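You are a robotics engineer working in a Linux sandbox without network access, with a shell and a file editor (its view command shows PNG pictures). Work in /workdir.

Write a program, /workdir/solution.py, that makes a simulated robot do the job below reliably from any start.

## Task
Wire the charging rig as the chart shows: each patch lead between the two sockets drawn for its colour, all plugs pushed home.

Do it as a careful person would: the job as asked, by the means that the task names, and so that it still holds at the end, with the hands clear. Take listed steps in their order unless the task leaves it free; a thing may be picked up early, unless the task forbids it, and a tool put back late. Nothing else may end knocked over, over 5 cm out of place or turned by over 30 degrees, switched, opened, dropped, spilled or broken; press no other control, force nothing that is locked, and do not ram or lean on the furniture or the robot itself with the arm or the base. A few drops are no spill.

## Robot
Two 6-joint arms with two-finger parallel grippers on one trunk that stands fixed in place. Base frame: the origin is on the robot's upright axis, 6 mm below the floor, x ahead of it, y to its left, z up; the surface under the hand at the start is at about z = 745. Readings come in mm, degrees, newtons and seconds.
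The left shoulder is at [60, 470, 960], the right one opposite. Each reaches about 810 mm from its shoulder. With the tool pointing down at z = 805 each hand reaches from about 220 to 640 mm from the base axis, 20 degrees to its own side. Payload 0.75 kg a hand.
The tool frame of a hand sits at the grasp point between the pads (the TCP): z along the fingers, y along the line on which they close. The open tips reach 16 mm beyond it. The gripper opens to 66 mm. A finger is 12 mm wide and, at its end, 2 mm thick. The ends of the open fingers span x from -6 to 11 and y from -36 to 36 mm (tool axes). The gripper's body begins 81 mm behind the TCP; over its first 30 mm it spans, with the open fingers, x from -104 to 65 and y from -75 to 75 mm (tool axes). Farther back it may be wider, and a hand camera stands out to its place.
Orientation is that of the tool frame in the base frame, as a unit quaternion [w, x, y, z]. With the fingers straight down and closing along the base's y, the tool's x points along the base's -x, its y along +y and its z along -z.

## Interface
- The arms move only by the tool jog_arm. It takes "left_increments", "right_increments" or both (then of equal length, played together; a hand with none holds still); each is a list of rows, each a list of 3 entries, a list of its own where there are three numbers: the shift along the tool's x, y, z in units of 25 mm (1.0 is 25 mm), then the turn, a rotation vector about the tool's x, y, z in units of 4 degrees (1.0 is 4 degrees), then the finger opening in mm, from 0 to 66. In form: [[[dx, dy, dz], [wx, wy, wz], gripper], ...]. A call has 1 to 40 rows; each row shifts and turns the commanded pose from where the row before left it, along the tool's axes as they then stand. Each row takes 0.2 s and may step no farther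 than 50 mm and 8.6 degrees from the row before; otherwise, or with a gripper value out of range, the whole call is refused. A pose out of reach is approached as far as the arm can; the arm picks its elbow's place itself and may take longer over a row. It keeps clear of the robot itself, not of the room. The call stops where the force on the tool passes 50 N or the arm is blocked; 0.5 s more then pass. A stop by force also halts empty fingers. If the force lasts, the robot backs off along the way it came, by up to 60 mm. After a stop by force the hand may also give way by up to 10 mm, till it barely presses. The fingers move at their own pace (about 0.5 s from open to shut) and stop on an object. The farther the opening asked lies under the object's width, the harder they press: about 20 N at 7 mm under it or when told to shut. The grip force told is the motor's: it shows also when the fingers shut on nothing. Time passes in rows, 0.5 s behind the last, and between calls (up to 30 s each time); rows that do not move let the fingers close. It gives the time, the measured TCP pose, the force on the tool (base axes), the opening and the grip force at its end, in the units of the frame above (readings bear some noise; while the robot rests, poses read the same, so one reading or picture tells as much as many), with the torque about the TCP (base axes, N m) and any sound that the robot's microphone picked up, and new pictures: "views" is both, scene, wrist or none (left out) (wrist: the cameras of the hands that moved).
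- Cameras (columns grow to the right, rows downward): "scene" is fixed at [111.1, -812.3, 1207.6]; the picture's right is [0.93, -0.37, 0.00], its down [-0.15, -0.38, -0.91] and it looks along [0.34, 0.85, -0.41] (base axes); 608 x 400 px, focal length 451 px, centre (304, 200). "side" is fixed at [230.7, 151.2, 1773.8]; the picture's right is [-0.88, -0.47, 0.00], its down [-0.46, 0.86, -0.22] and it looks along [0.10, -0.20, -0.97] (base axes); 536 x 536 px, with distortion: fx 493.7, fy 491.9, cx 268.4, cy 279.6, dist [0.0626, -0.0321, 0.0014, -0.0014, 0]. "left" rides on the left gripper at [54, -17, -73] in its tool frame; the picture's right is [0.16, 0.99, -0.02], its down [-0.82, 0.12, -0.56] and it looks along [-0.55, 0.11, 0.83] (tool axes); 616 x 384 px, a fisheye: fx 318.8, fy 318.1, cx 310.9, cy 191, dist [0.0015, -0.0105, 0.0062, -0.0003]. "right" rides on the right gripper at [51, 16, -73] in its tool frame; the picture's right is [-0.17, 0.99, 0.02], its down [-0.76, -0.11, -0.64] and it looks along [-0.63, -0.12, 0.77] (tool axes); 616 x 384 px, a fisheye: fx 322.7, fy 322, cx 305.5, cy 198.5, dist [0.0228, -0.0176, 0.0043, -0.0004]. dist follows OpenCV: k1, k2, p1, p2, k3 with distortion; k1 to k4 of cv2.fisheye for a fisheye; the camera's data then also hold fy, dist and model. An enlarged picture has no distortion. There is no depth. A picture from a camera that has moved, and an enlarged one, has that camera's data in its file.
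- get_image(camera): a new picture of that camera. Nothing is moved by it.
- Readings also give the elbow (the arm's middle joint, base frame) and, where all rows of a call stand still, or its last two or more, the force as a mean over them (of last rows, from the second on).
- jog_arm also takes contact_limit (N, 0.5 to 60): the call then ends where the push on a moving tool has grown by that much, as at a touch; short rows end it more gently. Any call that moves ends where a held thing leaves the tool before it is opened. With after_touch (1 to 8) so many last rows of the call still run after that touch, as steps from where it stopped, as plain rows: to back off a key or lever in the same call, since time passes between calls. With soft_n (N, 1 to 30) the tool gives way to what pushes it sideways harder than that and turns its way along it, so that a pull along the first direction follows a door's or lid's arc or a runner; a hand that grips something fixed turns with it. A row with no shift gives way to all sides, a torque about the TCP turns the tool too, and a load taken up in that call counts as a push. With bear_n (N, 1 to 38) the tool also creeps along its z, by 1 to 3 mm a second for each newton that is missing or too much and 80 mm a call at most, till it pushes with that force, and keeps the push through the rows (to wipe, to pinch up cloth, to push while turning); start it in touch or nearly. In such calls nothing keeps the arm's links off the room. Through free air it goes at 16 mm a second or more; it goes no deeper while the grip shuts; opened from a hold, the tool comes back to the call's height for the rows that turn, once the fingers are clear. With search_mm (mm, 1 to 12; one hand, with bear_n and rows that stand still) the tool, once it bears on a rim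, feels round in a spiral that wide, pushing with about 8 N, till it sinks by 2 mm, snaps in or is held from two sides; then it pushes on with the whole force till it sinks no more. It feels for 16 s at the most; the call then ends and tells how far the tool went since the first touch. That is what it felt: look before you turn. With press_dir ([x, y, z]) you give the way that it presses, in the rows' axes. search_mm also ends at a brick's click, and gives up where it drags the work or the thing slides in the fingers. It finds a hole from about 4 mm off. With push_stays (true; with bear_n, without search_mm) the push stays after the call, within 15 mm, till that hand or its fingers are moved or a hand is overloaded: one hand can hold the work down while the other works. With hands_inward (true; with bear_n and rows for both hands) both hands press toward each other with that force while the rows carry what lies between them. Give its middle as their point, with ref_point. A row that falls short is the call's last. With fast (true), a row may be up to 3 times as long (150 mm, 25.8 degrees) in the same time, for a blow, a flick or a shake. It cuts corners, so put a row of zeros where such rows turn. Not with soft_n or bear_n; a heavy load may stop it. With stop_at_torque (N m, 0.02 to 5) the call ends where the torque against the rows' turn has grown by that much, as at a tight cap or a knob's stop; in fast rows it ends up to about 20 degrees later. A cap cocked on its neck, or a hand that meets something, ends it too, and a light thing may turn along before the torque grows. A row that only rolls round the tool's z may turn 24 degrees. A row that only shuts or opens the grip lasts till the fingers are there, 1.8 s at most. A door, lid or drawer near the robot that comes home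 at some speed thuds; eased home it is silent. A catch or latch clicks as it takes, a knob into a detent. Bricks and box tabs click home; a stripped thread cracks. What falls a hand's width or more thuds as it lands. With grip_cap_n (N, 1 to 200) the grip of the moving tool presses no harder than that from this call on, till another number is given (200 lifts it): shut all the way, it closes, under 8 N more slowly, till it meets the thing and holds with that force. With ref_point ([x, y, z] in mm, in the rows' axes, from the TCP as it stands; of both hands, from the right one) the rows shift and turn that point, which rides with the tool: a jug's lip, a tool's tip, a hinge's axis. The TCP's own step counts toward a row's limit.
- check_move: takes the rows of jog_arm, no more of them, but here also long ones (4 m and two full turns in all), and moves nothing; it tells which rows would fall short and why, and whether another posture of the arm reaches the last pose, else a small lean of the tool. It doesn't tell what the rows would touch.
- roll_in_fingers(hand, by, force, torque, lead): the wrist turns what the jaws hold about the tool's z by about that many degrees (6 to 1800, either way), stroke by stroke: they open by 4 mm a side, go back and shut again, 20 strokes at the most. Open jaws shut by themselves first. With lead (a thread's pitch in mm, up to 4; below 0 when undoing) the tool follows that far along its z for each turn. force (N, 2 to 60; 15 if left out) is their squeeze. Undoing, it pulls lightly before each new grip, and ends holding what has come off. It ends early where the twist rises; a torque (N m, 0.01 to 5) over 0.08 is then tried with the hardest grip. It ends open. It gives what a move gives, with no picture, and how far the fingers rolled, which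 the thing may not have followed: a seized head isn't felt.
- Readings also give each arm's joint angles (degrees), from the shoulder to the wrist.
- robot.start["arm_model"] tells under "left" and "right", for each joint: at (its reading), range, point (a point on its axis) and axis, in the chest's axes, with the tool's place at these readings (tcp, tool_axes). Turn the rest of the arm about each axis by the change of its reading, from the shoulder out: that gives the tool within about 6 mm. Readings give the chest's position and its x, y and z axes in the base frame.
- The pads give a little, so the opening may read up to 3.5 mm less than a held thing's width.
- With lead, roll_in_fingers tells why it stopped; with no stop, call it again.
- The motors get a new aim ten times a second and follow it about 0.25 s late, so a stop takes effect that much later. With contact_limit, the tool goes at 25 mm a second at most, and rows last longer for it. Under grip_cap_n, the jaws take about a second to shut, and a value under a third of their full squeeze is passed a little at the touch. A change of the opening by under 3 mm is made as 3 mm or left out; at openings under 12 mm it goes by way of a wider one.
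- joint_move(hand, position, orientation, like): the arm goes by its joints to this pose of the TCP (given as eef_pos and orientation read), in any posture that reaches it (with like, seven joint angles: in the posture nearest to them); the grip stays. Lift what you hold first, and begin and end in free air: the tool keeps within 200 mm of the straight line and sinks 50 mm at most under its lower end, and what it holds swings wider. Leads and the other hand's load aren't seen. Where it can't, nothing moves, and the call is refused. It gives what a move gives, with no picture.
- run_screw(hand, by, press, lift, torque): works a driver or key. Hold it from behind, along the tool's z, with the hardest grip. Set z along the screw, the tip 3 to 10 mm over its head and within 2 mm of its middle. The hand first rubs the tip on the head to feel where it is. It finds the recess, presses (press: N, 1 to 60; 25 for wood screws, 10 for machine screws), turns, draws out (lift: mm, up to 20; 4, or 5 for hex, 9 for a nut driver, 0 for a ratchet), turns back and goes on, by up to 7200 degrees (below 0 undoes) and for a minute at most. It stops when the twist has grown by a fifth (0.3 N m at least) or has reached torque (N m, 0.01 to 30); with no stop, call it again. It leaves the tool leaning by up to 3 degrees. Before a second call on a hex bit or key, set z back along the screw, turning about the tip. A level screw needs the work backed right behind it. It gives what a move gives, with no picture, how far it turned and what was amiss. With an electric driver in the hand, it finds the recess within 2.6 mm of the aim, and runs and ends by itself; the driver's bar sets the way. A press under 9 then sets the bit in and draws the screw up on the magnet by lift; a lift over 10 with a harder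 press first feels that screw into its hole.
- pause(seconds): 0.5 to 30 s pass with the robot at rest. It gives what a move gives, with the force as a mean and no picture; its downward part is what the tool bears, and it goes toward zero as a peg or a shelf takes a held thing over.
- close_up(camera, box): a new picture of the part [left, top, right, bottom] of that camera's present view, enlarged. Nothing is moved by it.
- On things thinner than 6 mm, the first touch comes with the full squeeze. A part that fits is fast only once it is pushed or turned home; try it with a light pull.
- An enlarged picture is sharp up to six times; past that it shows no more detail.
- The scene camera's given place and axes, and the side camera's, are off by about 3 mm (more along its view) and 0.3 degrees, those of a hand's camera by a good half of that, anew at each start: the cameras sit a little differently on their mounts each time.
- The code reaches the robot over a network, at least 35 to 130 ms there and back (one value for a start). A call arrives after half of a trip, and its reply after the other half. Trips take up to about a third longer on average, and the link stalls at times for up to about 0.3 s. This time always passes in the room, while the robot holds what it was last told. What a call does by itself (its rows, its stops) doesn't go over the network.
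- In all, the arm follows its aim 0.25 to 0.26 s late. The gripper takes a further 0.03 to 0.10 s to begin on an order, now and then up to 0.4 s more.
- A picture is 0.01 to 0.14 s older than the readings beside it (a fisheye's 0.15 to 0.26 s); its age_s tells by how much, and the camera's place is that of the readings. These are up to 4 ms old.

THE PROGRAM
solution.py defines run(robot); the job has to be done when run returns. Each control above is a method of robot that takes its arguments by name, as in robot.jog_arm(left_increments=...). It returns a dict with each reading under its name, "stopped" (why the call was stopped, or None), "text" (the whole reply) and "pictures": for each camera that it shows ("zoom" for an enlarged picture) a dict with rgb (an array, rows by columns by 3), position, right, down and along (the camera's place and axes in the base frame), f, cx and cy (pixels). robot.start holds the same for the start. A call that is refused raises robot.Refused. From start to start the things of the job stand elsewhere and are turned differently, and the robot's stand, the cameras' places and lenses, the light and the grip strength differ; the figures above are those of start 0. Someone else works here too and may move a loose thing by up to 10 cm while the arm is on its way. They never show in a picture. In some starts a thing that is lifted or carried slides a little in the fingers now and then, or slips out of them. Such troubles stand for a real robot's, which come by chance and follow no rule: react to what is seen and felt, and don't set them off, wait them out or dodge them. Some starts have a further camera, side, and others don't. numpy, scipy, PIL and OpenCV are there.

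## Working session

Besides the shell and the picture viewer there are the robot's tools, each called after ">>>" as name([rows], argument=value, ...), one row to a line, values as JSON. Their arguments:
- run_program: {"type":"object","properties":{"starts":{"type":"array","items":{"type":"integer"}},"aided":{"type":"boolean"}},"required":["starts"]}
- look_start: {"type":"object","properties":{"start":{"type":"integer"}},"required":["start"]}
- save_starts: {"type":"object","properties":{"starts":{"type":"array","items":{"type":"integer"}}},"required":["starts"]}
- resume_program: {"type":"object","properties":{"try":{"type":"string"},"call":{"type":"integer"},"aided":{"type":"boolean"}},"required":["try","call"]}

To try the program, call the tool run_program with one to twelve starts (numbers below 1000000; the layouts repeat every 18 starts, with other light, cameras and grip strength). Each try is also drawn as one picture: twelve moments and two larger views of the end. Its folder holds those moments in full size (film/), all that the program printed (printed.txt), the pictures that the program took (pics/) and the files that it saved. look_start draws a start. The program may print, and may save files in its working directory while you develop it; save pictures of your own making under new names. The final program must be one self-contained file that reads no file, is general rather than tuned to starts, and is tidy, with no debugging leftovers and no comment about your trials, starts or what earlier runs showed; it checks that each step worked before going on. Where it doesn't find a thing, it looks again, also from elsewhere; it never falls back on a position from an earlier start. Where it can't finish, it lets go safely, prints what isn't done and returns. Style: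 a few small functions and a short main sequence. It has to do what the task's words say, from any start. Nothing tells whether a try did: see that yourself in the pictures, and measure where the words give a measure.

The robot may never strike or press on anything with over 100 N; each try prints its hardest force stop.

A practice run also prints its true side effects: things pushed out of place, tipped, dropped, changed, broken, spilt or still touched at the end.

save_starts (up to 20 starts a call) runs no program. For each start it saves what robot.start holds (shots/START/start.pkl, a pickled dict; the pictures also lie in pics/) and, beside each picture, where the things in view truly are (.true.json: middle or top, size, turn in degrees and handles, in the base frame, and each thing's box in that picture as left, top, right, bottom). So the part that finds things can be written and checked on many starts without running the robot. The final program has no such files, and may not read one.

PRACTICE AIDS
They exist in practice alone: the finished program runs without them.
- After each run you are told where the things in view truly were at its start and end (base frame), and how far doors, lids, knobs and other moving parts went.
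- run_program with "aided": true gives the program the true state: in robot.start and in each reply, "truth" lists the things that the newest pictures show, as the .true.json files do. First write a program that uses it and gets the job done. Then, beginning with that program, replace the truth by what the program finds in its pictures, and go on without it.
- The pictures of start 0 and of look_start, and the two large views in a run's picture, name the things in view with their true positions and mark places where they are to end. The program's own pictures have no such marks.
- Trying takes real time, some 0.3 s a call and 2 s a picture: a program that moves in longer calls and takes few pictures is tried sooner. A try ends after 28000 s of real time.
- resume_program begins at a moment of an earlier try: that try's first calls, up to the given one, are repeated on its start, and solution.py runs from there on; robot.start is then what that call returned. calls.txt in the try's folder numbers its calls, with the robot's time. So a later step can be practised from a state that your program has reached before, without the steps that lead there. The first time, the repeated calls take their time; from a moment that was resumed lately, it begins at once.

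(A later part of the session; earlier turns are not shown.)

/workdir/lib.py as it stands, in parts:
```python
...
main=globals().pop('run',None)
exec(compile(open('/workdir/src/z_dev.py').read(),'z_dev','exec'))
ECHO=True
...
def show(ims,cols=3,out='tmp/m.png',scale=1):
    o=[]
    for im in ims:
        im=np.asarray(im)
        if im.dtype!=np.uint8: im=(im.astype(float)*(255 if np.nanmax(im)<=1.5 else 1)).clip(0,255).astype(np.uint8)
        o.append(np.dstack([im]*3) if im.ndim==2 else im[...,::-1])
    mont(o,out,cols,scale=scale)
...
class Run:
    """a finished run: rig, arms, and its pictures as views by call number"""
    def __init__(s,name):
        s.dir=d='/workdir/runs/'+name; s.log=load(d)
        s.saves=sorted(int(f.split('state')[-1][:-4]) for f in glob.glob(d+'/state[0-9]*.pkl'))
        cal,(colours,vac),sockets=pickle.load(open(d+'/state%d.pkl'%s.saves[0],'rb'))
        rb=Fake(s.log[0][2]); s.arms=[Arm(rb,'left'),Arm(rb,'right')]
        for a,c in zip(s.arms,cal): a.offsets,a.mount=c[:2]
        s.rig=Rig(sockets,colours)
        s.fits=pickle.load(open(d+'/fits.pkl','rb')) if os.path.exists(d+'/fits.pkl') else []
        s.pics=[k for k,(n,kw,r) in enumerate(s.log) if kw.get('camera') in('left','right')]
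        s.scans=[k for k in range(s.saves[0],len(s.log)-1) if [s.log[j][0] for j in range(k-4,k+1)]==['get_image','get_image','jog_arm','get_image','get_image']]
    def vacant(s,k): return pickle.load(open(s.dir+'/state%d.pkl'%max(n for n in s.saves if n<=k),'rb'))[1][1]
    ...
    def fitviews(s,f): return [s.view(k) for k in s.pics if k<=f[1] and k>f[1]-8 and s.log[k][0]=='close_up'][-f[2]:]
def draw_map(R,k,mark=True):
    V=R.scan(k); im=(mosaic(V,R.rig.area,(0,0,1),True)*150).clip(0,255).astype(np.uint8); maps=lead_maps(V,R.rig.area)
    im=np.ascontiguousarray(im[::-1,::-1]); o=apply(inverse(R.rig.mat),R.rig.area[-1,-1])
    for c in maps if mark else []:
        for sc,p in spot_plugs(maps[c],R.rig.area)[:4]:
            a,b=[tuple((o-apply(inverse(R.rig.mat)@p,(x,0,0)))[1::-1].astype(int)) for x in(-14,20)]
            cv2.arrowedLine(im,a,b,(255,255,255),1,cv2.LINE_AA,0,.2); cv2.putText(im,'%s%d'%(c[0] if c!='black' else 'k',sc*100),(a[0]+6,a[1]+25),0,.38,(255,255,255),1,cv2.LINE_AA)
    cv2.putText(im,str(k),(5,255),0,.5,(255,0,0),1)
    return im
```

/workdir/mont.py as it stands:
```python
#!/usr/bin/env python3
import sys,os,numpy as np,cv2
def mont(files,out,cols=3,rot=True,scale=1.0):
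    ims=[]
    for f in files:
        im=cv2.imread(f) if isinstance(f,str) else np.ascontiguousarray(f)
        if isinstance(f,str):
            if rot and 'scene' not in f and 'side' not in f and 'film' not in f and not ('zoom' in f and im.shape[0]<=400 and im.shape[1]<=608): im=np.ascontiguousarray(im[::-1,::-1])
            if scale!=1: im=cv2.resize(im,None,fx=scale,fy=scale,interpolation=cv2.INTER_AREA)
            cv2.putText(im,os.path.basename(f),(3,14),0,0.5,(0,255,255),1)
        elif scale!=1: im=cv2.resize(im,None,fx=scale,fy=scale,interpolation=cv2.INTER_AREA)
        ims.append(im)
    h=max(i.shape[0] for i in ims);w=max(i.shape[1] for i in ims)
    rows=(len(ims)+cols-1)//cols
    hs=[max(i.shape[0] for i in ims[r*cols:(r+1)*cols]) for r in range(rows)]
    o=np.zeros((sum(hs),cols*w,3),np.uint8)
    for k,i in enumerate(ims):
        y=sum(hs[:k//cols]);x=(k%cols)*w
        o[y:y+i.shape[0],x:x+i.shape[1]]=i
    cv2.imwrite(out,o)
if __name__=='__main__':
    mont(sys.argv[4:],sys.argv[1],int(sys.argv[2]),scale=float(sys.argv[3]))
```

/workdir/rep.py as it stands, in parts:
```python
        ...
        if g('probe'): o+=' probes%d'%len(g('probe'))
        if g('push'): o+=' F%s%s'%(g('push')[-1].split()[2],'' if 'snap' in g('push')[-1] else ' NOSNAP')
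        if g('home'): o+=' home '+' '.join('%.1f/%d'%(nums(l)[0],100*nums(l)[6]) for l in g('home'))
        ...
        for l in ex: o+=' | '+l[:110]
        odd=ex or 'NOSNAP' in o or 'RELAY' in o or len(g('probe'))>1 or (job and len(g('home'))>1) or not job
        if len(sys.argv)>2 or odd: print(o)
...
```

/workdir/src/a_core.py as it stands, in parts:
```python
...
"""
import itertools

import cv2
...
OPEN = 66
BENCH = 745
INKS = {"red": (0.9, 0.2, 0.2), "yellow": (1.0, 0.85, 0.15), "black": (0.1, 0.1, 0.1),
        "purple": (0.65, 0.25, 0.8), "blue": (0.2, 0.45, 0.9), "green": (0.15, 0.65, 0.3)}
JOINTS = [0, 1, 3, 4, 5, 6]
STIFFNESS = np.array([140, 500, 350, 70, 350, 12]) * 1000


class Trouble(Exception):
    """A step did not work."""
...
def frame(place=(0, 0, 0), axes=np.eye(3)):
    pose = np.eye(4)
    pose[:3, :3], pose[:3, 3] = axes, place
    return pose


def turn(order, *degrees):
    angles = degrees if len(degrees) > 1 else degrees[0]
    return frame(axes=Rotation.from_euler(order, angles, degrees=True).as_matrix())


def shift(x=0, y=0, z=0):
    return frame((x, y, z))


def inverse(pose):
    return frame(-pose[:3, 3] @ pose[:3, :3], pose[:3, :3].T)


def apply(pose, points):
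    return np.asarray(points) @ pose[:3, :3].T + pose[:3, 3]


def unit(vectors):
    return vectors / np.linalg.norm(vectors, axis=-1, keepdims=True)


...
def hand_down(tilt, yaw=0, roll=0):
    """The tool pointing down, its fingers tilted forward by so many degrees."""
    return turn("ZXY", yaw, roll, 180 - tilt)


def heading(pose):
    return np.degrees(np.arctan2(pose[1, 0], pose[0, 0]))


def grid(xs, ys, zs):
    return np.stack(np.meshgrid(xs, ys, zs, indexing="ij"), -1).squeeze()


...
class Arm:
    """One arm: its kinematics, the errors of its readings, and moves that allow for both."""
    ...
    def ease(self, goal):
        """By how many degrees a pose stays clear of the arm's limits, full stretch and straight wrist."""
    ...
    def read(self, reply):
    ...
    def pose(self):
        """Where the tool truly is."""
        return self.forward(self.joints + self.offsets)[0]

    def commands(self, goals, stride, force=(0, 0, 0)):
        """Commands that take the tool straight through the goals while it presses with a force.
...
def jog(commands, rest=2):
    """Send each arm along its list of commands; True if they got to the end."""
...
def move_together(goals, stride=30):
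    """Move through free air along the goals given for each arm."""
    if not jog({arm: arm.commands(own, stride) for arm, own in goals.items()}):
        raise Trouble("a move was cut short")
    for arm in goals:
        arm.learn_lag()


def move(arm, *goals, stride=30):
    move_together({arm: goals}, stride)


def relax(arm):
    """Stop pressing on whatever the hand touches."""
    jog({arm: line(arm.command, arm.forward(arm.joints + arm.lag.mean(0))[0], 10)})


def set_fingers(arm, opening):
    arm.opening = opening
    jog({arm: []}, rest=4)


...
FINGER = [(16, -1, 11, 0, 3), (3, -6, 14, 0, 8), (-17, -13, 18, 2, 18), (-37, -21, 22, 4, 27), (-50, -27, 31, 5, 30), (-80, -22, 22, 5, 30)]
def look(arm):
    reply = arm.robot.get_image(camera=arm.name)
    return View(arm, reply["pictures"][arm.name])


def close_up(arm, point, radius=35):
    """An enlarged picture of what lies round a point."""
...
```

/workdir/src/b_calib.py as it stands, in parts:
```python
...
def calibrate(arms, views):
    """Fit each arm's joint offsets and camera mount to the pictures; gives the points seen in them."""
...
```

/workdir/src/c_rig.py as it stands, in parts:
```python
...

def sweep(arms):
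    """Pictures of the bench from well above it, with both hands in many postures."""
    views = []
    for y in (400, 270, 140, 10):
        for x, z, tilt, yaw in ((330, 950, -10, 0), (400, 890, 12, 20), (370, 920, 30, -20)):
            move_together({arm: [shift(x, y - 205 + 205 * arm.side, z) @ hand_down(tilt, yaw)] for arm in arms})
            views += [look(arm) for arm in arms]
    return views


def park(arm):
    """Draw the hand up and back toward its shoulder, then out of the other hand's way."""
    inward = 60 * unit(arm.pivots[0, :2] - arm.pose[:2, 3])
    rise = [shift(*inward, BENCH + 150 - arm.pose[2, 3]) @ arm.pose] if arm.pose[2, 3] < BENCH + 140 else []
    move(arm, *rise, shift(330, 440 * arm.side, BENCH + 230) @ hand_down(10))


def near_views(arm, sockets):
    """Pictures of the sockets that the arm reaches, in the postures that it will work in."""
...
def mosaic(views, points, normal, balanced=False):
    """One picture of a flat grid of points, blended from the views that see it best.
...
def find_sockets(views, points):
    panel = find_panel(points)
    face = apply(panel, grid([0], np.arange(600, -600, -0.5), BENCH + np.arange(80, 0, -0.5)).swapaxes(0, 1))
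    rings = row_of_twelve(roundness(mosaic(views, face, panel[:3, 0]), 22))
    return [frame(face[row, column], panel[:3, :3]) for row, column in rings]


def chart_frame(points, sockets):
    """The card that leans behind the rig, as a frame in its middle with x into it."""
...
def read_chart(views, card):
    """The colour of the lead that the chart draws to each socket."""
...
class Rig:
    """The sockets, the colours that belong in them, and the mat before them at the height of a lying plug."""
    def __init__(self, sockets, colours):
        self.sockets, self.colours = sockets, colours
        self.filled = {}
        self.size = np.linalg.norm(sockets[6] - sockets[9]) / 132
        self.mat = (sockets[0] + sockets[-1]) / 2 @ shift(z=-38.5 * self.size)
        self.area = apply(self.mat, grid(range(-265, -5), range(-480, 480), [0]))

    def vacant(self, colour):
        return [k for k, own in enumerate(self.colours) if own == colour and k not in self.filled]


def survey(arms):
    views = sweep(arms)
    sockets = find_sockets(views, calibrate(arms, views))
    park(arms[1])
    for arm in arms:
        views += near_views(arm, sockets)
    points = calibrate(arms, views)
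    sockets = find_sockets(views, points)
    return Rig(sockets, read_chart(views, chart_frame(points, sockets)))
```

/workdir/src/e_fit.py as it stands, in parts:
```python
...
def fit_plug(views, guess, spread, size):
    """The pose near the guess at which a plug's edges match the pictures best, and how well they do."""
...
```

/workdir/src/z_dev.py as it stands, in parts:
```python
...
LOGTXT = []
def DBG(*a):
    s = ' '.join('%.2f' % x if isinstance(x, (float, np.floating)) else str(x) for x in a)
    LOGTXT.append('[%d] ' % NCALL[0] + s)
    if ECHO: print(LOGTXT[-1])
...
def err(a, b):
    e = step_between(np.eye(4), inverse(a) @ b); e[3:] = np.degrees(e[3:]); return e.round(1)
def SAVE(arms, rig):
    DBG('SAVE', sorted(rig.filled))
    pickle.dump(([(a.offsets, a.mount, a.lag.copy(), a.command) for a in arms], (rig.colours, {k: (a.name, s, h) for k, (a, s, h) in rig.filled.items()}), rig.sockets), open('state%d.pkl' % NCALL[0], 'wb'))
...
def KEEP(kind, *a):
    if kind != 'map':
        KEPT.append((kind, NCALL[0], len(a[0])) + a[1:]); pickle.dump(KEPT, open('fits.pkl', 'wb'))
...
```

View /workdir/tmp/m.png

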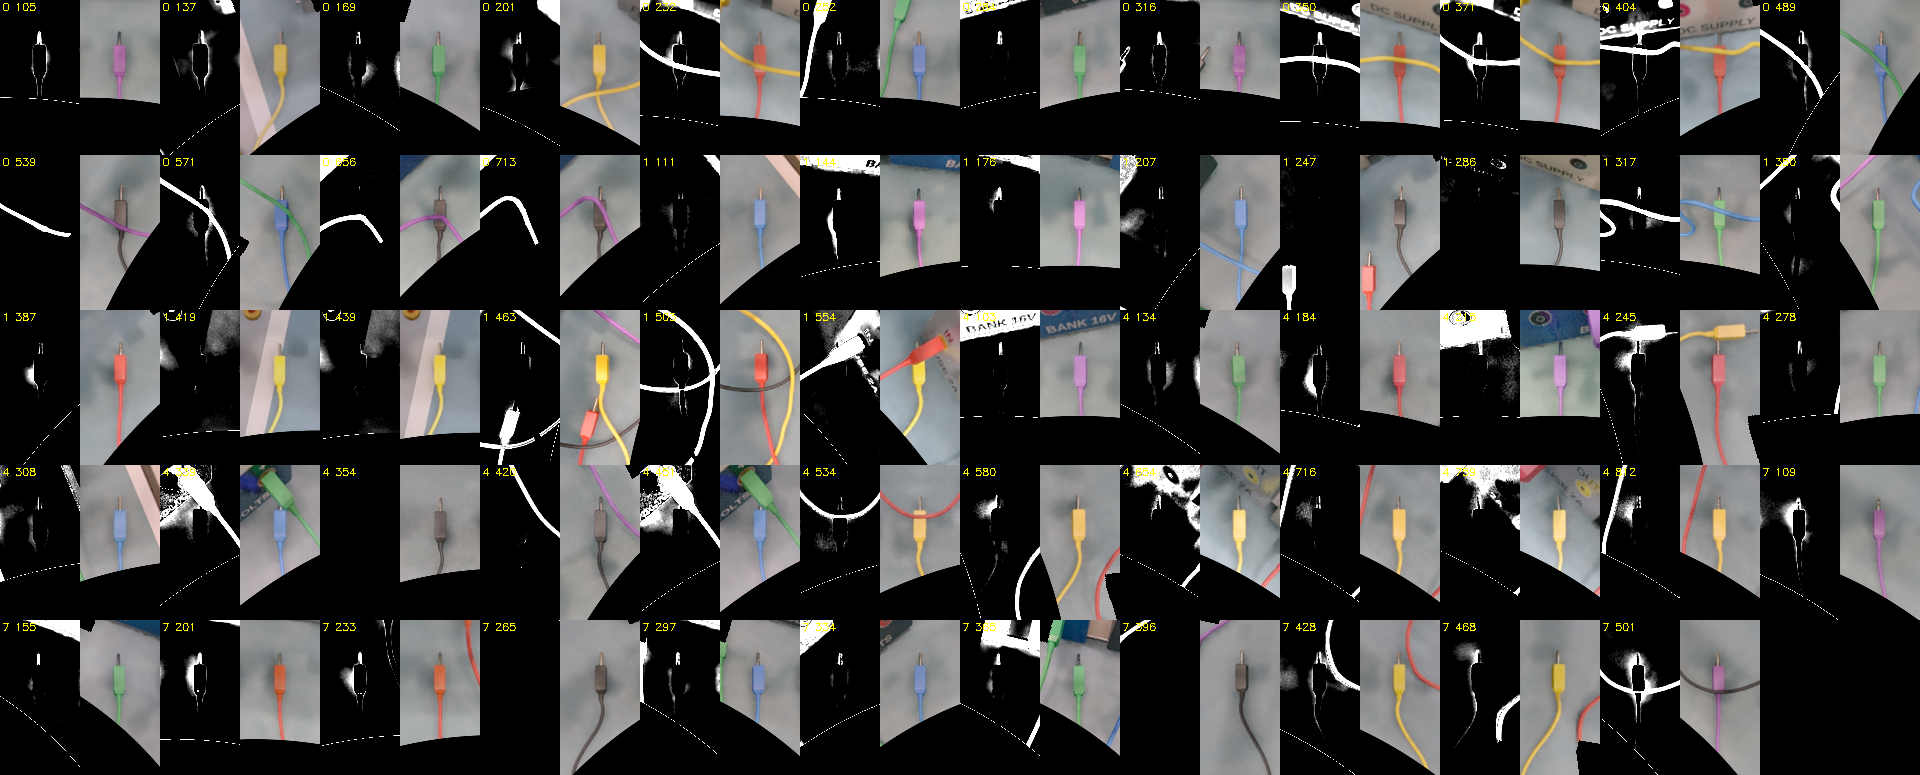

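```bash
cd /workdir && cp -r src src_v1 && cat > src/f_plan.py <<'E'


# ---------------------------------------------------------------- planning

AJAR = 21
# Corners of the fingers and of the gripper's body, in the tool's frame.
OUTLINE = np.vstack([grid((x0, x1), (-AJAR / 2 - y, AJAR / 2 + y), [z]).reshape(-1, 3) for z, x0, x1, _, y in FINGER]
                    + [grid(xs, (-y, y), zs).reshape(-1, 3) for xs, y, zs in (((-37, 32), 76, (-77, -103)), ((-104, 65), 35, (-100, -125)))])


def grip(tilt, roll=0):
    """The tool in the frame of a plug that it holds."""
    return turn("x", roll) @ shift(-23, 0, -5.5) @ hand_down(tilt) @ shift(-11, 0, -16)


def middle(plug):
    return apply(plug, (-15, 0, 0))


def comfort(arm, rig, tool):
    """The arm's ease at a pose, as far as it matters; below zero if the rig or a plug in it is in the way."""
    x, _, z = apply(inverse(rig.mat) @ tool, OUTLINE).T
    if ((x > -4) & (z < 112)).any():
        return -180
    heights, *spans = np.transpose(FINGER[::-1])
    for k in rig.filled:
        x, y, z = apply(inverse(tool) @ rig.sockets[k], grid(range(-32, 0, 8), [0], [0])).T
        front, back, _, width = (np.interp(z, heights, span) for span in spans)
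        if ((z < 20) & (x > front - 6) & (x < back + 6) & (np.abs(y) < AJAR / 2 + width + 6)).any():
            return -180
    return min(arm.ease(tool), 10)


def easiest(choices, rate):
    """The first of the choices that is comfortable, else the best one, and its rating."""
    best = None, -np.inf
    for choice in choices:
        best = max(best, (choice, rate(choice)), key=lambda pair: pair[1])
        if best[1] >= 10:
            break
    return best


def nearest_first(arms, *poses):
    return sorted(arms, key=lambda arm: -arm.side * sum(pose[1, 3] for pose in poses))


def seat_for(arm, rig, socket, held):
    """The socket, rolled about its axis as suits the arm, and the comfort there."""
    return easiest([socket @ turn("x", -roll * arm.side) for roll in (0, 12, 24)],
                   lambda seat: min(comfort(arm, rig, seat @ shift(back) @ held) for back in (0, -35)))


def direct_way(arms, rig, plug, socket):
    """An arm and a grip that can both take the plug and put it into the socket, or None."""
    def rate(way):
        taking = comfort(way[0], rig, plug @ way[1])
        return taking if taking < 0 else min(taking, seat_for(way[0], rig, socket, way[1])[1])

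    way, rating = easiest([(arm, grip(tilt)) for arm in nearest_first(arms, plug, socket) for tilt in (26, 22, 18, 32, 40)], rate)
    return way if rating > 0 else None


def any_way(arms, rig, plug):
    """An arm and a grip that can at least take the plug, or None."""
    way, rating = easiest([(arm, grip(tilt)) for tilt in (15, 5, 25, -5, 35, 45, -20) for arm in arms],
                          lambda way: comfort(way[0], rig, plug @ way[1]))
    return way if rating > 0 else None


def cord_between(rig, first, second):
    """Points along the bow that a lead makes between plugs at these two poses."""
    a, b = apply(first, (-38, 0, 0)), apply(second, (-38, 0, 0))
    depth = 0.44 * np.sqrt(max((CORD * rig.size) ** 2 - ((a - b) ** 2).sum(), 0))
    angles = np.linspace(0, np.pi, 40)[:, None]
    bow = a + (b - a) * (1 - np.cos(angles)) / 2 - rig.mat[:3, 0] * depth * np.abs(np.sin(angles)) ** 0.7
    return np.vstack([np.linspace(first[:3, 3], a, 4), bow])


def covering(cord, plug):
    """How far a cord would be in the way of taking a plug, from 0 to 1."""
    apart = cord[:, None, :2] - apply(plug, grid((-35, -15, 10), [0], [0]))[:, :2]
    return np.clip((38 - np.linalg.norm(apart, axis=-1).min()) / 28, 0, 1)


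def loose_plugs(rig, leads, setbacks):
    """For each colour, the likeliest plugs on the mat, as many as it has vacant sockets."""
    def trust(score, plug):
        off_mat = abs((inverse(rig.mat) @ plug)[1, 3]) > 390 * rig.size
        return score - 0.25 * off_mat - 0.25 * sum(isinstance(trouble, NoPlug) for trouble in setbacks.at(plug))

    loose = {}
    for colour in filter(rig.vacant, INKS):
        found = sorted(((trust(*spot), spot[1]) for spot in leads.plugs(colour)), key=lambda pair: -pair[0])
        loose[colour] = found[:len(rig.vacant(colour))]
        DBG("spot", colour, *[np.r_[(inverse(rig.mat) @ p)[:2, 3], heading(inverse(rig.mat) @ p), s].round(2) for s, p in found[:4]])
    return loose


def next_job(rig, leads, setbacks):
    """The plug to take next and its socket: its lead is to cover no other plug and not to cross itself."""
    loose, jobs = loose_plugs(rig, leads, setbacks), []
    for colour, found in loose.items():
        for (trust, plug), k in itertools.product(found, rig.vacant(colour)):
            socket, twin = rig.sockets[k], rig.twin(k)
            cost = 3 * max(0.6 - trust, 0) + 0.4 * len(setbacks.at(plug))
            cost += 2 * leads.share(plug, range(-30, -6, 2), (-14, -11, 11, 14))
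            mates = [other for _, other in found if other is not plug]
            for mate in mates:
                outward = unit(socket[:3, 3] - twin[:3, 3])
                cost += 0.2 + 3 * sum((middle(pose) - middle(mate)) @ outward < room for pose, room in ((plug, 0), (socket, 20)))
            cord = cord_between(rig, socket, (mates + [twin])[0])
            cost += sum(covering(cord, other) for own in loose if own != colour for _, other in loose[own])
            jobs.append((cost, plug, k))
    if not jobs:
        raise Trouble("no loose plug is in sight")
    DBG("costs", *["%d:%.2f" % (k, c) for c, _, k in sorted(jobs, key=lambda job: job[0])[:5]])
    return min(jobs, key=lambda job: job[0])[1:]


def resting_place(arms, arm, rig, leads, socket, held):
    """A free place where the arm can lay its plug so that it can be taken to the socket from there."""
    start = arm.pose @ inverse(held)
    below = frame([*socket[:2, 3], rig.mat[2, 3]], socket[:3, :3])
    places = {(x, y, yaw): below @ shift(x, y) @ turn("z", yaw)
              for x in (-45, -65, -90, -120) for y in range(-200, 201, 20) for yaw in (0, -30, 30, -60, 60)}
    order = sorted(places, key=lambda key: 1500 * leads.share(places[key], range(-36, 18, 3), range(-18, 19, 3))
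                   + abs(key[1]) / 2 + abs(key[2]) + np.linalg.norm(places[key][:2, 3] - start[:2, 3]) / 2)
    reachable = []
    for key in order:
        if comfort(arm, rig, places[key] @ held) > 2:
            reachable.append(places[key])
            if all(direct_way(arms, rig, places[key] @ shift(-10) @ turn("z", spring), socket) for spring in (-12, 12)):
                DBG("rest at", key, len(reachable))
                return places[key]
    if not reachable:
        raise Trouble("there is no place to lay the plug down")
    return reachable[0]


def run_up_for(arm, rig, leads, plug, held, least):
    """How far behind their grip the fingers come down, so as to land on no cord."""
    def cost(run_up):
        in_the_way = leads.share(plug @ shift(-run_up), range(-33, -3, 2), (-14, -12, -10, -8, 8, 10, 12, 14))
        return in_the_way + run_up / 1000 + (comfort(arm, rig, plug @ shift(-run_up) @ held) < -5)

    return min(range(least, 60, 4), key=cost)


def way_out(leads, plug, colour, run_up):
    """How far a plug must be drawn back to come out from under the cords that cross it ahead of the fingers."""
    others = set(INKS) - {colour}
    for x in range(-20 - run_up, 22, 3):
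        for slant in range(20, 161, 10):
            crossing = plug @ shift(x) @ turn("z", slant)
            if min(leads.share(crossing, side * np.arange(2, 18, 2), [0], others) for side in (-1, 1)) > 0.75:
                return 32 - x
    return 0


def cord_grip(arms, rig, leads, colour, near):
    """An arm, and a pose in which it can pinch a lead's cord at a free spot near a place."""
    def cost(spot):
        return (np.linalg.norm(spot[:2, 3] - near[:2]) / 100 + 3 * leads.share(spot, range(-12, 13, 3), (-13, -9, -6, 6, 9, 13))
                - 2 * leads.share(spot, range(-15, 16, 3), [0], [colour]))

    for spot in sorted(leads.cord(colour), key=cost)[:80]:
        arm = nearest_first(arms, spot)[0]
        tools = [spot @ turn("z", yaw) @ shift(17) @ grip(tilt, roll) for roll in (0, -15, 15) for tilt in (0, 12, -12) for yaw in (0, 180)]
        tool, rating = easiest(tools, lambda tool: comfort(arm, rig, tool))
        if rating > 0:
            return arm, tool
    raise NoPlug("no hand can take the %s lead where it lies" % colour)


class Setbacks(list):
    """The places at which a plug gave trouble."""

    def at(self, plug):
        return [trouble for place, trouble in self if np.linalg.norm(middle(plug) - middle(place)) < 20]
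E
cat > src/g_main.py <<'E'


# ---------------------------------------------------------------- taking and carrying

def look_down_on(arm, point, height=120):
    poses = [frame(point) @ hand_down(lean, 0, -lean * arm.side) @ shift(z=-height) for lean in (0, 8, 16, 24)]
    move(arm, easiest(poses, arm.ease)[0])


def sight_plug(arm, rig, leads, plug, colour):
    """Look closely at a plug that was spotted; gives its pose, the leads round it and the close view."""
    look_down_on(arm, middle(plug))
    views = leads.views + [look(arm)]
    near = [pose for _, pose in Leads(views[-1:], plug, range(-85, 45), range(-60, 60)).plugs(colour)
            if np.linalg.norm(middle(pose) - middle(plug)) < 20] + [plug]
    view = close_up(arm, middle(near[0]), 42)
    plug, match = max((fit_plug([view], near[0] @ way_round, (3, 3, 1, 3, 1, 6), rig.size)
                       for way_round in (np.eye(4), shift(-28) @ turn("z", 180))), key=lambda fit: fit[1])
    DBG("fit1", err(rig.mat, plug), match, err(near[0], plug), len(near))
    plug = frame(plug[:3, 3]) @ turn("z", heading(plug))
    around = Leads(views, plug @ shift(z=8), range(-110, 45), range(-60, 60))
    if match < 0.24 or around.share(plug, range(-24, -2), (-3, 0, 3), set(TINTS) - {colour}) > 0.7:
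        raise NoPlug("there is no %s plug where one was spotted" % colour)
    return plug, around, view


def measure_plug(arm, rig, view, plug, held):
    """The plug's exact pose, with the help of a second view from just above it."""
    arm.opening = AJAR
    move(arm, shift(z=50) @ plug @ shift(-20) @ held)
    views = [view, close_up(arm, middle(plug), 40)]
    plug, match = fit_plug(views, plug, (2, 2, 2.5, 10, 5, 4), rig.size)
    DBG("fit2", err(rig.mat, plug), match); KEEP("lying", views, plug, rig.size)
    if match < 0.22:
        raise NoPlug("the plug does not show clearly")
    return plug


def take(arm, rig, plug, held, run_up):
    """Come down astride the cord, slide up to the plug and grip it; gives the tool's pose in the plug's frame."""
    goal = plug @ held
    mat = apply(plug, grid((-26, 0), (-6, 6), (-6, 6)) * rig.size)[..., 2].min()
    goal = shift(z=max(mat + 0.5 - apply(goal, OUTLINE)[:, 2].min(), 0)) @ goal
    if max(comfort(arm, rig, goal @ shift(back)) for back in (0, 4)) < -5:
        raise Trouble("the hand cannot get at the plug")
    behind = shift(*-run_up * plug[:2, 0]) @ goal
    move(arm, shift(z=45) @ behind, shift(z=20) @ behind, stride=8)
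    jog({arm: arm.commands([shift(z=7 if run_up < 10 else 3) @ behind], 5)})
    for press in (0, 5, 10):
        jog({arm: arm.commands([goal], 5, np.array([0, 0, -press]))})
        if arm.pose[2, 3] < goal[2, 3] + 1.2:
            break
    DBG("down", err(goal @ inverse(held), arm.pose @ inverse(held)), arm.force, press, run_up)
    if arm.pose[2, 3] > goal[2, 3] + 3:
        raise Trouble("something lies under the fingers")
    set_fingers(arm, 0)
    DBG("gap", arm.gap, rig.size)
    if not holds_plug(arm, rig):
        set_fingers(arm, AJAR)
        raise Trouble("the fingers did not close on the plug alone")
    held = inverse(plug) @ arm.pose
    return shift(held[0, 3], 0, held[2, 3]) @ hand_down(np.degrees(np.arctan2(held[0, 2], -held[2, 2])))


def holds_plug(arm, rig):
    """Whether the fingers are as far apart as a plug alone would keep them, less the pads' give."""
    return -1.3 < arm.gap - (12 * rig.size - 0.9) < 0.8


def lift(arm, rig, held, way_out):
    """Draw the plug out from under cords and sockets, and raise it over the other leads."""
    backward = -(arm.pose @ inverse(held))[:2, 0]
    poses = [shift(*length * backward, 7) @ arm.pose for length in range(0, way_out + 5, 5)]
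    free = [poses[0], *itertools.takewhile(lambda pose: comfort(arm, rig, pose) > -5, poses[2:])][-1]
    away = frame(rig.mat[:3, 0] * min(-60 - (inverse(rig.mat) @ free @ inverse(held))[0, 3], 0)) @ free
    move(arm, poses[0], free, shift(z=8) @ away, shift(z=CARRY - 7) @ away, stride=15)


def carry(arm, rig, goal, held):
    """Take the plug over the other leads to a pose."""
    if not holds_plug(arm, rig):
        raise Trouble("the fingers no longer hold the plug alone")
    move(arm, shift(z=rig.mat[2, 3] + CARRY - goal[2, 3]) @ goal @ held, goal @ held, stride=15)


def in_hand(arm, rig, held):
    """The tool's pose in the frame of the plug that it holds, as the camera shows it now."""
    guess = arm.pose @ inverse(held)
    views = [close_up(arm, middle(guess), 28)]
    plug, match = fit_plug(views, guess, (3, 1.2, 2.5, 0.5, 8, 0.3), rig.size)
    DBG("hand", err(guess, plug), match, arm.gap); KEEP("hand", views, plug, rig.size)
    if match < 0.2 or not holds_plug(arm, rig):
        raise Trouble("the plug does not sit right in the fingers")
    return inverse(plug) @ arm.pose


def let_go(arm):
    """Open the fingers a little and draw them away."""
    relax(arm)
    set_fingers(arm, AJAR)
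    jog({arm: arm.commands([arm.pose @ shift(z=-22), shift(z=50) @ arm.pose @ shift(z=-22)], 15)})


def back_out(arm, rig):
    """Lay down what the hand still holds, and raise it."""
    x, _, height = apply(inverse(rig.mat) @ arm.pose, (11, 0, 16))
    if arm.opening == 0 and arm.gap > 1:
        away = frame(rig.mat[:3, 0] * min(-85 - x, 0)) @ arm.pose
        jog({arm: arm.commands([away, shift(z=min(2 - height, 0)) @ away], 8)})
    if arm.opening == 0 or height < 45:
        let_go(arm)
    arm.opening = OPEN


def tug(arms, rig, leads, k, near):
    """Pinch the cord of socket k's lead and draw it a little way toward the open mat."""
    arm, tool = cord_grip(arms, rig, leads, rig.colours[k], near)
    tool = shift(z=rig.mat[2, 3] - 6 * rig.size - apply(tool, OUTLINE)[:, 2].min()) @ tool
    towards = unit(apply((rig.sockets[k] + rig.twin(k)) / 2, (-150, 0, 0))[:2] - tool[:2, 3])
    DBG("NOTE tug", rig.colours[k], arm.name, err(rig.mat, tool @ inverse(hand_down(0))))
    park(arms[arm is arms[0]])
    arm.opening = AJAR
    move(arm, shift(z=110) @ tool, shift(z=60) @ tool)
    move(arm, shift(z=20) @ tool, stride=10)
    jog({arm: arm.commands([tool], 5, np.array([0, 0, -5]))})
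    set_fingers(arm, 0)
    DBG("NOTE pinch", arm.gap, err(tool, arm.pose))
    if arm.gap < 1:
        raise NoPlug("the fingers did not find the cord")
    poses = [shift(*length * towards, 12) @ tool for length in range(0, 61, 10)]
    move(arm, *itertools.takewhile(lambda pose: arm.ease(pose) > -5, poses), stride=10)
    let_go(arm)


# ---------------------------------------------------------------- plugging in

def press(arm, seat, held, force):
    """Push straight, with a slight twist to and fro; gives how far the plug then stands out."""
    depth = (inverse(seat) @ arm.pose @ inverse(held))[0, 3]
    twists = [seat @ shift(depth) @ turn("x", roll) @ held for roll in (4, -4, 4, -4, 0)]
    jog({arm: arm.commands(twists, 10, force * seat[:3, 0])})
    DBG("push", force, err(seat, arm.pose @ inverse(held)), arm.force, arm.gap, arm.heard)
    return -(inverse(seat) @ arm.pose @ inverse(held))[0, 3]


def try_hole(arm, rig, aim, held):
    """Line the pin up just short of the panel and feed it forward; True if it goes in."""
    def tip():
        depth, *off = apply(inverse(aim) @ arm.pose @ inverse(held), (PIN * rig.size, 0, 0))
        return depth, np.linalg.norm(off)

    for short in (11, 5, 3, 2.5, 2):
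        move(arm, aim @ shift(-PIN * rig.size - short) @ held, stride=8)
        if short < 4 and tip()[1] < 1:
            break
    DBG("aimed", err(aim, arm.pose @ inverse(held)), arm.force)
    if tip()[1] > 6:
        raise Trouble("the lead is caught")
    jog({arm: arm.commands([aim @ shift(9 - PIN * rig.size) @ held], 2.5)})
    DBG("probe", err(aim, arm.pose @ inverse(held)), arm.force)
    return tip()[0] > 2.5 and tip()[1] < 3.5 and press(arm, aim, held, 14) < PIN * rig.size - 6


def find_hole(arm, rig, socket, held):
    """Put the pin into the socket; gives the seat and the grip."""
    for outward, up in ((0, 0), (0.8, 0), (0, 1.6), (0, -1.6), (-1.8, 0), (2, 0), (1.5, 2.5), (-1.5, 2.5)):
        held = in_hand(arm, rig, held)
        seat, rating = seat_for(arm, rig, socket, held)
        if rating < -5:
            raise Trouble("the plug cannot be put in as it is held")
        if try_hole(arm, rig, seat @ shift(0, (0.3 + outward) * arm.side, 0.3 + up), held):
            return seat, held
        move(arm, seat @ shift(-35) @ held, stride=8)
    raise Trouble("the pin does not find the socket")


def push_home(arm, seat, held):
    """Push ever harder till the plug snaps in, then once more, and let go."""
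    for force in (18, 22, 25, 28, 31, 34, 37):
        snapped = "snap" in arm.heard
        if press(arm, seat, held, force) < -5 or snapped:
            break
    let_go(arm)


def standing_out(arm, rig, seat):
    """How far a plug stands out of its seat, or None if there is none in it."""
    arm.opening = OPEN
    for back, height in ((40, 70), (60, 95)):
        look_down_on(arm, apply(seat, (-back, 0, 0)), height)
        views = [close_up(arm, middle(seat))]
        plug, match = fit_plug(views, seat @ shift(-2), (5, 0.7, 0.4, 15, 1, 1), rig.size)
        DBG("home", err(seat, plug), match); KEEP("home", views, plug, rig.size)
        if match > 0.22:
            return -(inverse(seat) @ plug)[0, 3]
    return None


def make_sure(rig, k):
    """True if socket k's plug is seen to be home. If not, push it again, and failing that, take it out."""
    arm, seat, held = rig.filled[k]
    for attempt in range(3):
        gap = standing_out(arm, rig, seat)
        if gap is None:
            del rig.filled[k]
        if gap is None or gap < 2.1 or attempt == 2:
            return gap is not None and gap < 2.1
        arm.opening = AJAR
        for height in (40, 10, 0):
            move(arm, seat @ shift(-gap) @ held @ shift(z=-height), stride=15)
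        set_fingers(arm, 0)
        if attempt == 0:
            push_home(arm, seat, held)
        else:
            any(press(arm, seat, held, force) > 10 for force in (-8, -14, -20))
            back_out(arm, rig)


# ---------------------------------------------------------------- the job

def wire(arms, rig, leads, plug, k, tries):
    """Take a plug to socket k, or else to a place from which it can be taken there."""
    socket, colour = rig.sockets[k], rig.colours[k]
    arm = (direct_way(arms, rig, plug, socket) or any_way(arms, rig, plug) or nearest_first(arms, plug))[0]
    park(arms[arm is arms[0]])
    direct = way = None
    if tries % 3 < 2:
        plug, around, view = sight_plug(arm, rig, leads, plug, colour)
        direct = direct_way([arm], rig, plug, socket)
        way = direct or any_way([arm], rig, plug)
    if not way:
        return tug(arms, rig, leads, k, apply(plug, (-55 - 10 * tries, 0, 0)))
    DBG("JOB", colour, k, arm.name, bool(direct), err(rig.mat, plug), np.degrees(np.arctan2(way[1][0, 2], -way[1][2, 2])))
    run_up = run_up_for(arm, rig, around, plug, way[1], 3 + 16 * (tries % 3))
    drawn_back = way_out(around, plug, colour, run_up)
    DBG("approach", run_up, drawn_back)
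    held = take(arm, rig, measure_plug(arm, rig, view, plug, way[1]), way[1], run_up)
    lift(arm, rig, held, drawn_back)
    if direct:
        carry(arm, rig, seat_for(arm, rig, socket, held)[0] @ shift(-35), held)
        seat, held = find_hole(arm, rig, socket, held)
        rig.filled[k] = arm, seat, way[1]
        push_home(arm, seat, held)
        make_sure(rig, k)
    else:
        held = in_hand(arm, rig, held)
        place = resting_place(arms, arm, rig, leads, socket, held)
        carry(arm, rig, shift(z=10) @ place, held)
        jog({arm: arm.commands([shift(z=1) @ place @ held], 4)})
        let_go(arm)


def inspect(arms, rig):
    """The sockets whose plugs are seen to be home."""
    home = set()
    for arm in arms:
        park(arms[arm is arms[0]])
        home |= {k for k in sorted(rig.filled) if rig.filled[k][0] is arm and make_sure(rig, k)}
    return home


def work(arms, rig):
    """Wire one plug after another; gives the sockets that are not done."""
    setbacks = Setbacks()
    for count in range(ROUNDS):
        SAVE(arms, rig)
        plug = None
        try:
            for arm in arms:
                back_out(arm, rig)
            if len(rig.filled) < len(rig.sockets):
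                leads = scan(arms, rig, count)
                plug, k = next_job(rig, leads, setbacks)
                wire(arms, rig, leads, plug, k, len(setbacks.at(plug)))
            elif len(inspect(arms, rig)) == len(rig.sockets):
                return []
        except Trouble as trouble:
            DBG("TROUBLE", trouble)
            if plug is not None:
                setbacks.append((plug, trouble))
    for arm in arms:
        back_out(arm, rig)
    return sorted(set(range(len(rig.sockets))) - inspect(arms, rig))


def run(robot):
    arms = [Arm(robot, "left"), Arm(robot, "right")]
    try:
        rig = survey(arms)
        for k in work(arms, rig):
            print("Not done: the %s plug of socket %d from the left." % (rig.colours[k], k + 1))
    except (Trouble, robot.Refused) as trouble:
        print("The wiring is not done:", trouble)
    for arm in arms:
        with contextlib.suppress(Trouble, robot.Refused):
            back_out(arm, rig)
            park(arm)
E
rm src/f_main.py
cat > src/d_plug.py <<'E'


# ---------------------------------------------------------------- seeing leads and plugs

# Each lead's colour against the mat: the logarithms of red and of blue over green.
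TINTS = {"red": (1.15, -0.17), "yellow": (0.2, -0.8), "purple": (0.6, 0.7), "blue": (-0.45, 0.5), "green": (-0.65, -0.4)}


class Leads:
    """Maps of a level patch, one for each colour: how much each millimetre looks like that lead, from 0 to 1."""

    def __init__(self, views, pose, xs, ys):
        self.views, self.corner = views, pose @ shift(xs[0], ys[0])
        picture = mosaic(views, apply(pose, grid(xs, ys, [0])), (0, 0, 1), balanced=True)
        ratio = np.log(0.94 * picture ** 2 + 0.06)
        tint = ratio[..., ::2] - ratio[..., 1:2] - np.float32([0.1, 0])
        tints = np.float32(list(TINTS.values()))
        nearest = (tint @ unit(tints).T).argmax(-1)
        self.maps = {colour: ((tint @ own / (own @ own) - 0.35) / 0.3).clip(0, 1) * (nearest == k)
                     for k, (colour, own) in enumerate(zip(TINTS, tints))}
        dark = ((tint[..., 0] - ratio.max(-1) - 0.1) / 0.3).clip(0, 1) * picture.any(-1)
        self.maps["black"] = dark * (3 - 6 * np.linalg.norm(tint, axis=-1)).clip(0, 1)

    def share(self, pose, xs, ys, colours=INKS):
        """The share of some places, given in a pose's frame, that leads of these colours take up."""
        places = apply(inverse(self.corner) @ pose, grid(xs, ys, [0])).T[:2]
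        return np.max([ndimage.map_coordinates(self.maps[colour], places, order=1) for colour in colours], 0).mean()

    def plugs(self, colour):
        """Scores and poses of a lead's plugs, the clearest first: thick parts with a cord behind them."""
        image = self.maps[colour]
        thick = cv2.morphologyEx(image, cv2.MORPH_OPEN, cv2.getStructuringElement(cv2.MORPH_ELLIPSE, (9, 9)))
        middles = np.argwhere((cv2.erode(thick, np.ones((5, 5))) > 0.4) & (cv2.blur(thick, (41, 41)) < 0.7))
        middles, yaws = middles[::len(middles) // 2500 + 1], np.arange(0, 360, 5)

        def mean(values, xs, ys):
            part = (grid(xs, ys, [0]).reshape(-1, 3) @ (1, 1j, 0) + 14) * np.exp(1j * np.radians(yaws))[:, None]
            rows, columns = (middles[:, k, None, None] + 60 + way.round().astype(int) for k, way in enumerate((part.real, part.imag)))
            return np.pad(values, 60)[rows, columns].mean(-1)

        scores = (mean(thick, range(-28, 0, 3), (-4.5, 0, 4.5))
                  - 1.2 * mean(thick, range(-35, 8, 6), (-11, 11)) - 0.3 * mean(thick, (-42, 7), (-5, 0, 5))
                  + (mean(image, range(-50, -34, 3), (-1, 1)) - mean(image, range(7, 23, 3), (-1, 1))) / 4)
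        found = []
        while scores.size and scores.max() > 0.45:
            k, yaw = np.unravel_index(scores.argmax(), scores.shape)
            found.append((scores.max(), self.corner @ shift(*middles[k]) @ turn("z", yaws[yaw]) @ shift(14)))
            apart = (middles - middles[k]) @ (1, 1j) / np.exp(1j * np.radians(yaws[yaw]))
            scores[(np.abs(apart.real) < 32) & (np.abs(apart.imag) < 13)] = 0
        return found

    def cord(self, colour):
        """Poses on a lead's cord, each with its x along it."""
        smooth = ndimage.gaussian_filter(self.maps[colour], 2)
        by_x, by_y = np.gradient(smooth)
        yaws = np.angle(ndimage.gaussian_filter((by_y - 1j * by_x) ** 2, 4), deg=True) / 2
        ridge = (smooth > 0.4) & (smooth > 0.95 * ndimage.maximum_filter(smooth, 3)) & (ndimage.uniform_filter(smooth, 21) < 0.35)
        return [self.corner @ shift(*place) @ turn("z", yaws[tuple(place)]) for place in np.argwhere(ridge)[::5]]


def scan(arms, rig, count):
    """The leads on the whole mat, seen from other places each time."""
    views = []
    for x, y, tilt in ((-225, 105, 2), (-180, -105, 12)):
        goals = {arm: rig.mat @ shift(x, y * (-1) ** count + (0, 35, -35)[count % 3] + 205 * arm.side, 200) for arm in arms}
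        move_together({arm: [shift(y=arm.side * max(-arm.side * goal[1, 3], 0)) @ goal @ hand_down(tilt)] for arm, goal in goals.items()})
        views += [look(arm) for arm in arms]
    return Leads(views, rig.mat, range(-265, -3), range(-480, 480))
E
python - <<'E'
import re
p='/workdir/src/c_rig.py'; s=open(p).read()
s=s.replace("""        self.area = apply(self.mat, grid(range(-265, -5), range(-480, 480), [0]))
""","")
s=s.replace("""if own == colour and k not in self.filled]
""","""if own == colour and k not in self.filled]

    def twin(self, k):
        \"\"\"The socket at the other end of socket k's lead.\"\"\"
        return next(self.sockets[other] for other, own in enumerate(self.colours) if own == self.colours[k] and other != k)
""")
s=s[:s.index("def survey")]+'''def survey(arms):
    """Calibrate the arms, find the sockets and read the chart; look again from elsewhere if that fails."""
    views = []
    for aside in (0, -30, -60):
        try:
            views += sweep(arms, aside)
            sockets = find_sockets(views, calibrate(arms, views))
            park(arms[1])
            for arm in arms:
                views += near_views(arm, sockets)
            points = calibrate(arms, views)
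            sockets = find_sockets(views, points)
            return Rig(sockets, read_chart(views, chart_frame(points, sockets)))
        except Trouble as trouble:
            DBG("TROUBLE", trouble)
            reason = trouble
    raise reason
'''
s=s.replace("def sweep(arms):","def sweep(arms, aside):").replace("[shift(x, y - 205 + 205 * arm.side, z)","[shift(x + aside, y - 205 + 205 * arm.side + aside / 2, z - aside / 3)")
open(p,'w').write(s)
p='/workdir/src/a_core.py'; s=open(p).read()
s=s.replace("import itertools\n","import contextlib\nimport itertools\n").replace("BENCH = 745\n","BENCH = 745\nCARRY = 68\nCORD = 300\nPIN = 17\nROUNDS = 30\n")
open(p,'w').write(s)
p='/workdir/lib.py'; s=open(p).read()
s=s[:s.index("def draw_map")]+'''def mat_leads(R,k): return Leads(R.scan(k),R.rig.mat,range(-265,-3),range(-480,480))
def draw_map(R,k,mark=True):
    V=R.scan(k); area=apply(R.rig.mat,grid(range(-265,25),range(-480,480),[0])); im=(mosaic(V,area,(0,0,1),True)*150).clip(0,255).astype(np.uint8); L=mat_leads(R,k)
    im=np.ascontiguousarray(im[::-1,::-1]); o=apply(inverse(R.rig.mat),area[-1,-1])
    for c in L.maps if mark else []:
        for sc,p in L.plugs(c)[:4]:
            a,b=[tuple((o-apply(inverse(R.rig.mat)@p,(x,0,0)))[1::-1].astype(int)) for x in(-14,20)]
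            cv2.arrowedLine(im,a,b,(255,255,255),1,cv2.LINE_AA,0,.2); cv2.putText(im,'%s%d'%(c[0] if c!='black' else 'k',sc*100),(a[0]+6,a[1]+25),0,.38,(255,255,255),1,cv2.LINE_AA)
    cv2.putText(im,R.dir.split('start')[-1]+': '+str(k),(5,285),0,.5,(255,0,0),1)
    return im
'''
s=s.replace("s.scans=[k for k in range(s.saves[0],len(s.log)-1) if","s.scans=[k for k in [n+6 for n in s.saves if n+6<len(s.log)] if")
open(p,'w').write(s)
p='/workdir/rep.py'; s=open(p).read()
s=s.replace("""        if g('push'): o+=' F%s%s'%(g('push')[-1].split()[2],'' if 'snap' in g('push')[-1] else ' NOSNAP')""",
"""        if g('approach'): o+=' up%d,out%d'%tuple(nums(g('approach')[0]))
        if g('push'): sn=[l.split()[2] for l in g('push') if 'snap' in l]; o+=' F'+(','.join(sn) if sn else g('push')[-1].split()[2]+' NOSNAP')""")
s=s.replace("odd=ex or","odd=ex or (g('approach') and nums(g('approach')[0])[1]>30) or").replace("len(g('probe'))>1","len(g('probe'))>2")
open(p,'w').write(s)
E
cat > t13.py <<'E'
from lib import *
import lib
lib.ECHO=False
for s in (0,1,4,7):
    R=Run('023_start%d'%s); jobs={int(l.split()[0][1:-1]):l.split()[2] for l in open(R.dir+'/dbg.txt') if ' JOB ' in l}; o=[]
    print(s,'scan ease',[round(min(a.ease(shift(y=a.side*max(-a.side*g[1,3],0))@g@hand_down(t)) for a in R.arms for x,y,t in((-225,105,2),(-180,-105,12)) for g in [R.rig.mat@shift(x,y*(-1)**c+(0,35,-35)[c%3]+205*a.side,200)])) for c in range(6)],R.rig.mat[:3,3])
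    t=time.time(); L=mat_leads(R,R.scans[0]); next_job(R.rig,L,Setbacks()); print(LOGTXT[-1],time.time()-t)
    for f in R.fits:
        if f[0]!='lying': continue
        c=jobs[f[1]-2]; v=R.view(f[1]-3); plug=frame(f[3][:3,3])@turn('z',heading(f[3]))
        A=Leads(R.scan(max(k for k in R.scans if k<f[1]))+[v],plug@shift(z=8),range(-110,45),range(-60,60))
        r=run_up_for(v.arm,R.rig,A,plug,grip(22),3); o.append('%d:%d/%d'%(f[1],r,way_out(A,plug,c,r)))
    print(*o)
E
python t13.py
```

```text
0 scan ease [39, 39, 28, 39, 39, 30] [511.88 -72.56 753.71]
[0] costs 2:0.20 7:0.20 9:0.24 3:1.18 0:1.20 0.45587992668151855
105:23/0 137:31/0 169:31/0 201:11/0 232:27/55 252:23/0 284:3/0 316:3/0 350:19/47 371:23/48 404:7/38 489:35/51 539:19/59 571:35/39 656:31/0 713:39/40
1 scan ease [28, 25, 33, 25, 27, 32] [515.54 103.42 752.69]
[0] costs 7:0.31 5:0.33 0:0.80 8:1.33 11:1.37 0.45096278190612793
111:19/0 144:31/0 176:7/0 207:31/0 247:11/0 286:3/0 317:27/43 350:23/0 387:27/0 419:11/0 439:15/0 463:19/0 503:35/0 554:11/36 575:23/0 590:19/0
4 scan ease [39, 34, 39, 40, 36, 40] [562.12   7.75 748.52]
[0] costs 5:0.20 7:0.20 9:0.20 6:1.20 8:1.56 0.4447052478790283
103:3/0 134:27/0 184:35/0 215:11/15 245:27/22 278:19/0 308:31/0 339:35/24 354:35/0 385:3/0 400:3/0 420:19/0 451:35/24 534:31/38 580:23/0 630:23/0 654:43/17 677:7/0 701:27/0 716:11/0 759:51/0 782:23/0 797:3/0 812:15/0
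7 scan ease [24, 23, 24, 22, 24, 22] [531.61 140.94 747.12]
[0] costs 2:0.20 9:0.32 3:0.65 4:0.82 7:0.96 0.39122486114501953
109:31/0 155:23/0 201:23/0 233:23/0 265:27/0 297:23/0 334:11/0 365:23/12 396:23/0 428:23/0 468:23/0 501:35/60
```

```bash
cd /workdir && python - <<'E'
p='/workdir/src/f_plan.py'; s=open(p).read()
a=s.index("def run_up_for"); b=s.index("def cord_grip")
s=s[:a]+'''def run_up_for(arm, rig, leads, plug, held, least):
    """How far behind their grip the fingers come down, so as to land on no cord. Near the plug, black is its shadow."""
    def cost(run_up):
        landing = plug @ shift(-run_up)
        cords = sum(leads.share(landing, range(-33, -3, 2), np.r_[ys, -ys], colours)
                    for ys, colours in ((np.arange(10, 16), TINTS), (np.arange(15, 20), ["black"])))
        return max(cords, 0.03) + run_up / 700 + (comfort(arm, rig, landing @ held) < -5)

    return min(range(least, 60, 4), key=cost)


def way_out(leads, plug, colour, run_up):
    """How far a plug must be drawn back to come out from under the cords that cross it ahead of the fingers."""
    def cord_leaves(place, side):
        return max(leads.share(place @ turn("z", side * slant), np.arange(7, 19) / np.sin(np.radians(slant)), [0], set(INKS) - {colour})
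                   for slant in range(30, 151, 8)) > 0.75

    crossings = (x for x in range(-20 - run_up, 22, 3) if all(cord_leaves(plug @ shift(x), side) for side in (-1, 1)))
    return 28 - next(crossings, 28)


'''+s[b:]
open(p,'w').write(s)
E
python t13.py | grep -v "scan ease\|costs"
```

```text
105:3/0 137:3/0 169:3/0 201:3/0 232:23/56 252:3/0 284:3/0 316:3/0 350:15/48 371:15/54 404:7/43 489:31/49 539:19/61 571:19/37 656:27/48 713:35/0
111:3/0 144:3/9 176:3/0 207:31/0 247:3/0 286:3/0 317:15/45 350:3/0 387:3/0 419:11/0 439:15/0 463:7/0 503:35/68 554:7/40 575:19/0 590:15/0
103:3/18 134:3/0 184:3/0 215:3/27 245:7/25 278:3/0 308:3/0 339:35/35 354:3/0 385:3/0 400:3/0 420:3/0 451:35/32 534:7/40 580:3/0 630:15/0 654:43/16 677:7/0 701:27/0 716:3/0 759:51/12 782:19/0 797:3/0 812:3/0
109:3/0 155:3/0 201:3/0 233:7/0 265:3/0 297:3/0 334:7/0 365:3/18 396:3/0 428:11/0 468:3/0 501:23/65
```

```bash
cd /workdir && python - <<'E'
p='/workdir/src/g_main.py'; s=open(p).read()
s=s.replace("""            back_out(arm, rig)
            park(arm)""","""            if arm.opening == 0:
                let_go(arm)
            park(arm)""")
open(p,'w').write(s)
p='/workdir/src/z_dev.py'; s=open(p).read()
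s+='''_wire = wire
def wire(*a):
    try: return _wire(*a)
    except Trouble: raise
    except Exception:
        import traceback; DBG(traceback.format_exc()); raise Trouble('crash')
'''
open(p,'w').write(s)
E
cat > t14.py <<'E'
from lib import *
R=Run('023_start1'); k=[k for k in R.scans if k>=548][0]; L=mat_leads(R,k); R.rig.filled=R.vacant(k)
t=time.time(); plug,j=next_job(R.rig,L,Setbacks()); print(direct_way(R.arms,R.rig,plug,R.rig.sockets[j]),any_way(R.arms,R.rig,plug),len(L.cord('yellow')))
arm,tool=cord_grip(R.arms,R.rig,L,'yellow',apply(plug,(-55,0,0))); print(arm.name,err(R.rig.mat,tool@inverse(hand_down(0))),time.time()-t)
R0=Run('023_start0'); k0=730; L=mat_leads(R0,k0); R0.rig.filled=R0.vacant(k0)
t=time.time(); plug,j=next_job(R0.rig,L,Setbacks()); print(direct_way(R0.arms,R0.rig,plug,R0.rig.sockets[j]),any_way(R0.arms,R0.rig,plug),len(L.cord('black')))
arm,tool=cord_grip(R0.arms,R0.rig,L,'black',apply(plug,(-55,0,0))); print(arm.name,err(R0.rig.mat,tool@inverse(hand_down(0))),time.time()-t)
R4=Run('023_start4');R7=Run('023_start7')
show([draw_map(R,k),draw_map(R0,k0),draw_map(R4,R4.scans[0]),draw_map(R4,R4.scans[9]),draw_map(R7,R7.scans[0]),draw_map(R,R.scans[0])],2)
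E
python t14.py
```

```text
[0] spot yellow [-10.97 302.47  55.     0.94] [ -38.79  248.84 -110.      0.49] [-211.62  407.48 -105.      0.41] [-96.97 419.47  55.     0.4 ]
[0] costs 1:0.82
None None 233
left [-48.4 253.5  12.  -11.3 -15.7  32.5] 0.17534494400024414
[0] spot black [-13.43 193.79 100.     0.8 ] [ -3.31 125.08 -25.     0.76] [-13.22 251.05 -95.     0.7 ] [ -57.52  123.38 -165.      0.67]
[0] costs 6:0.88 3:3.61 6:3.61 3:6.88
None (<lib.Arm object at 0x7f187d04c550>, array([[ -0.82,   0.  ,   0.57, -23.17],
       [  0.  ,   1.  ,   0.  ,   0.  ],
       [ -0.57,   0.  ,  -0.82,  13.92],
       [  0.  ,   0.  ,   0.  ,   1.  ]])) 153
left [-62.7 147.6  12.   10.7 -16.2 -37. ] 0.17518901824951172
```

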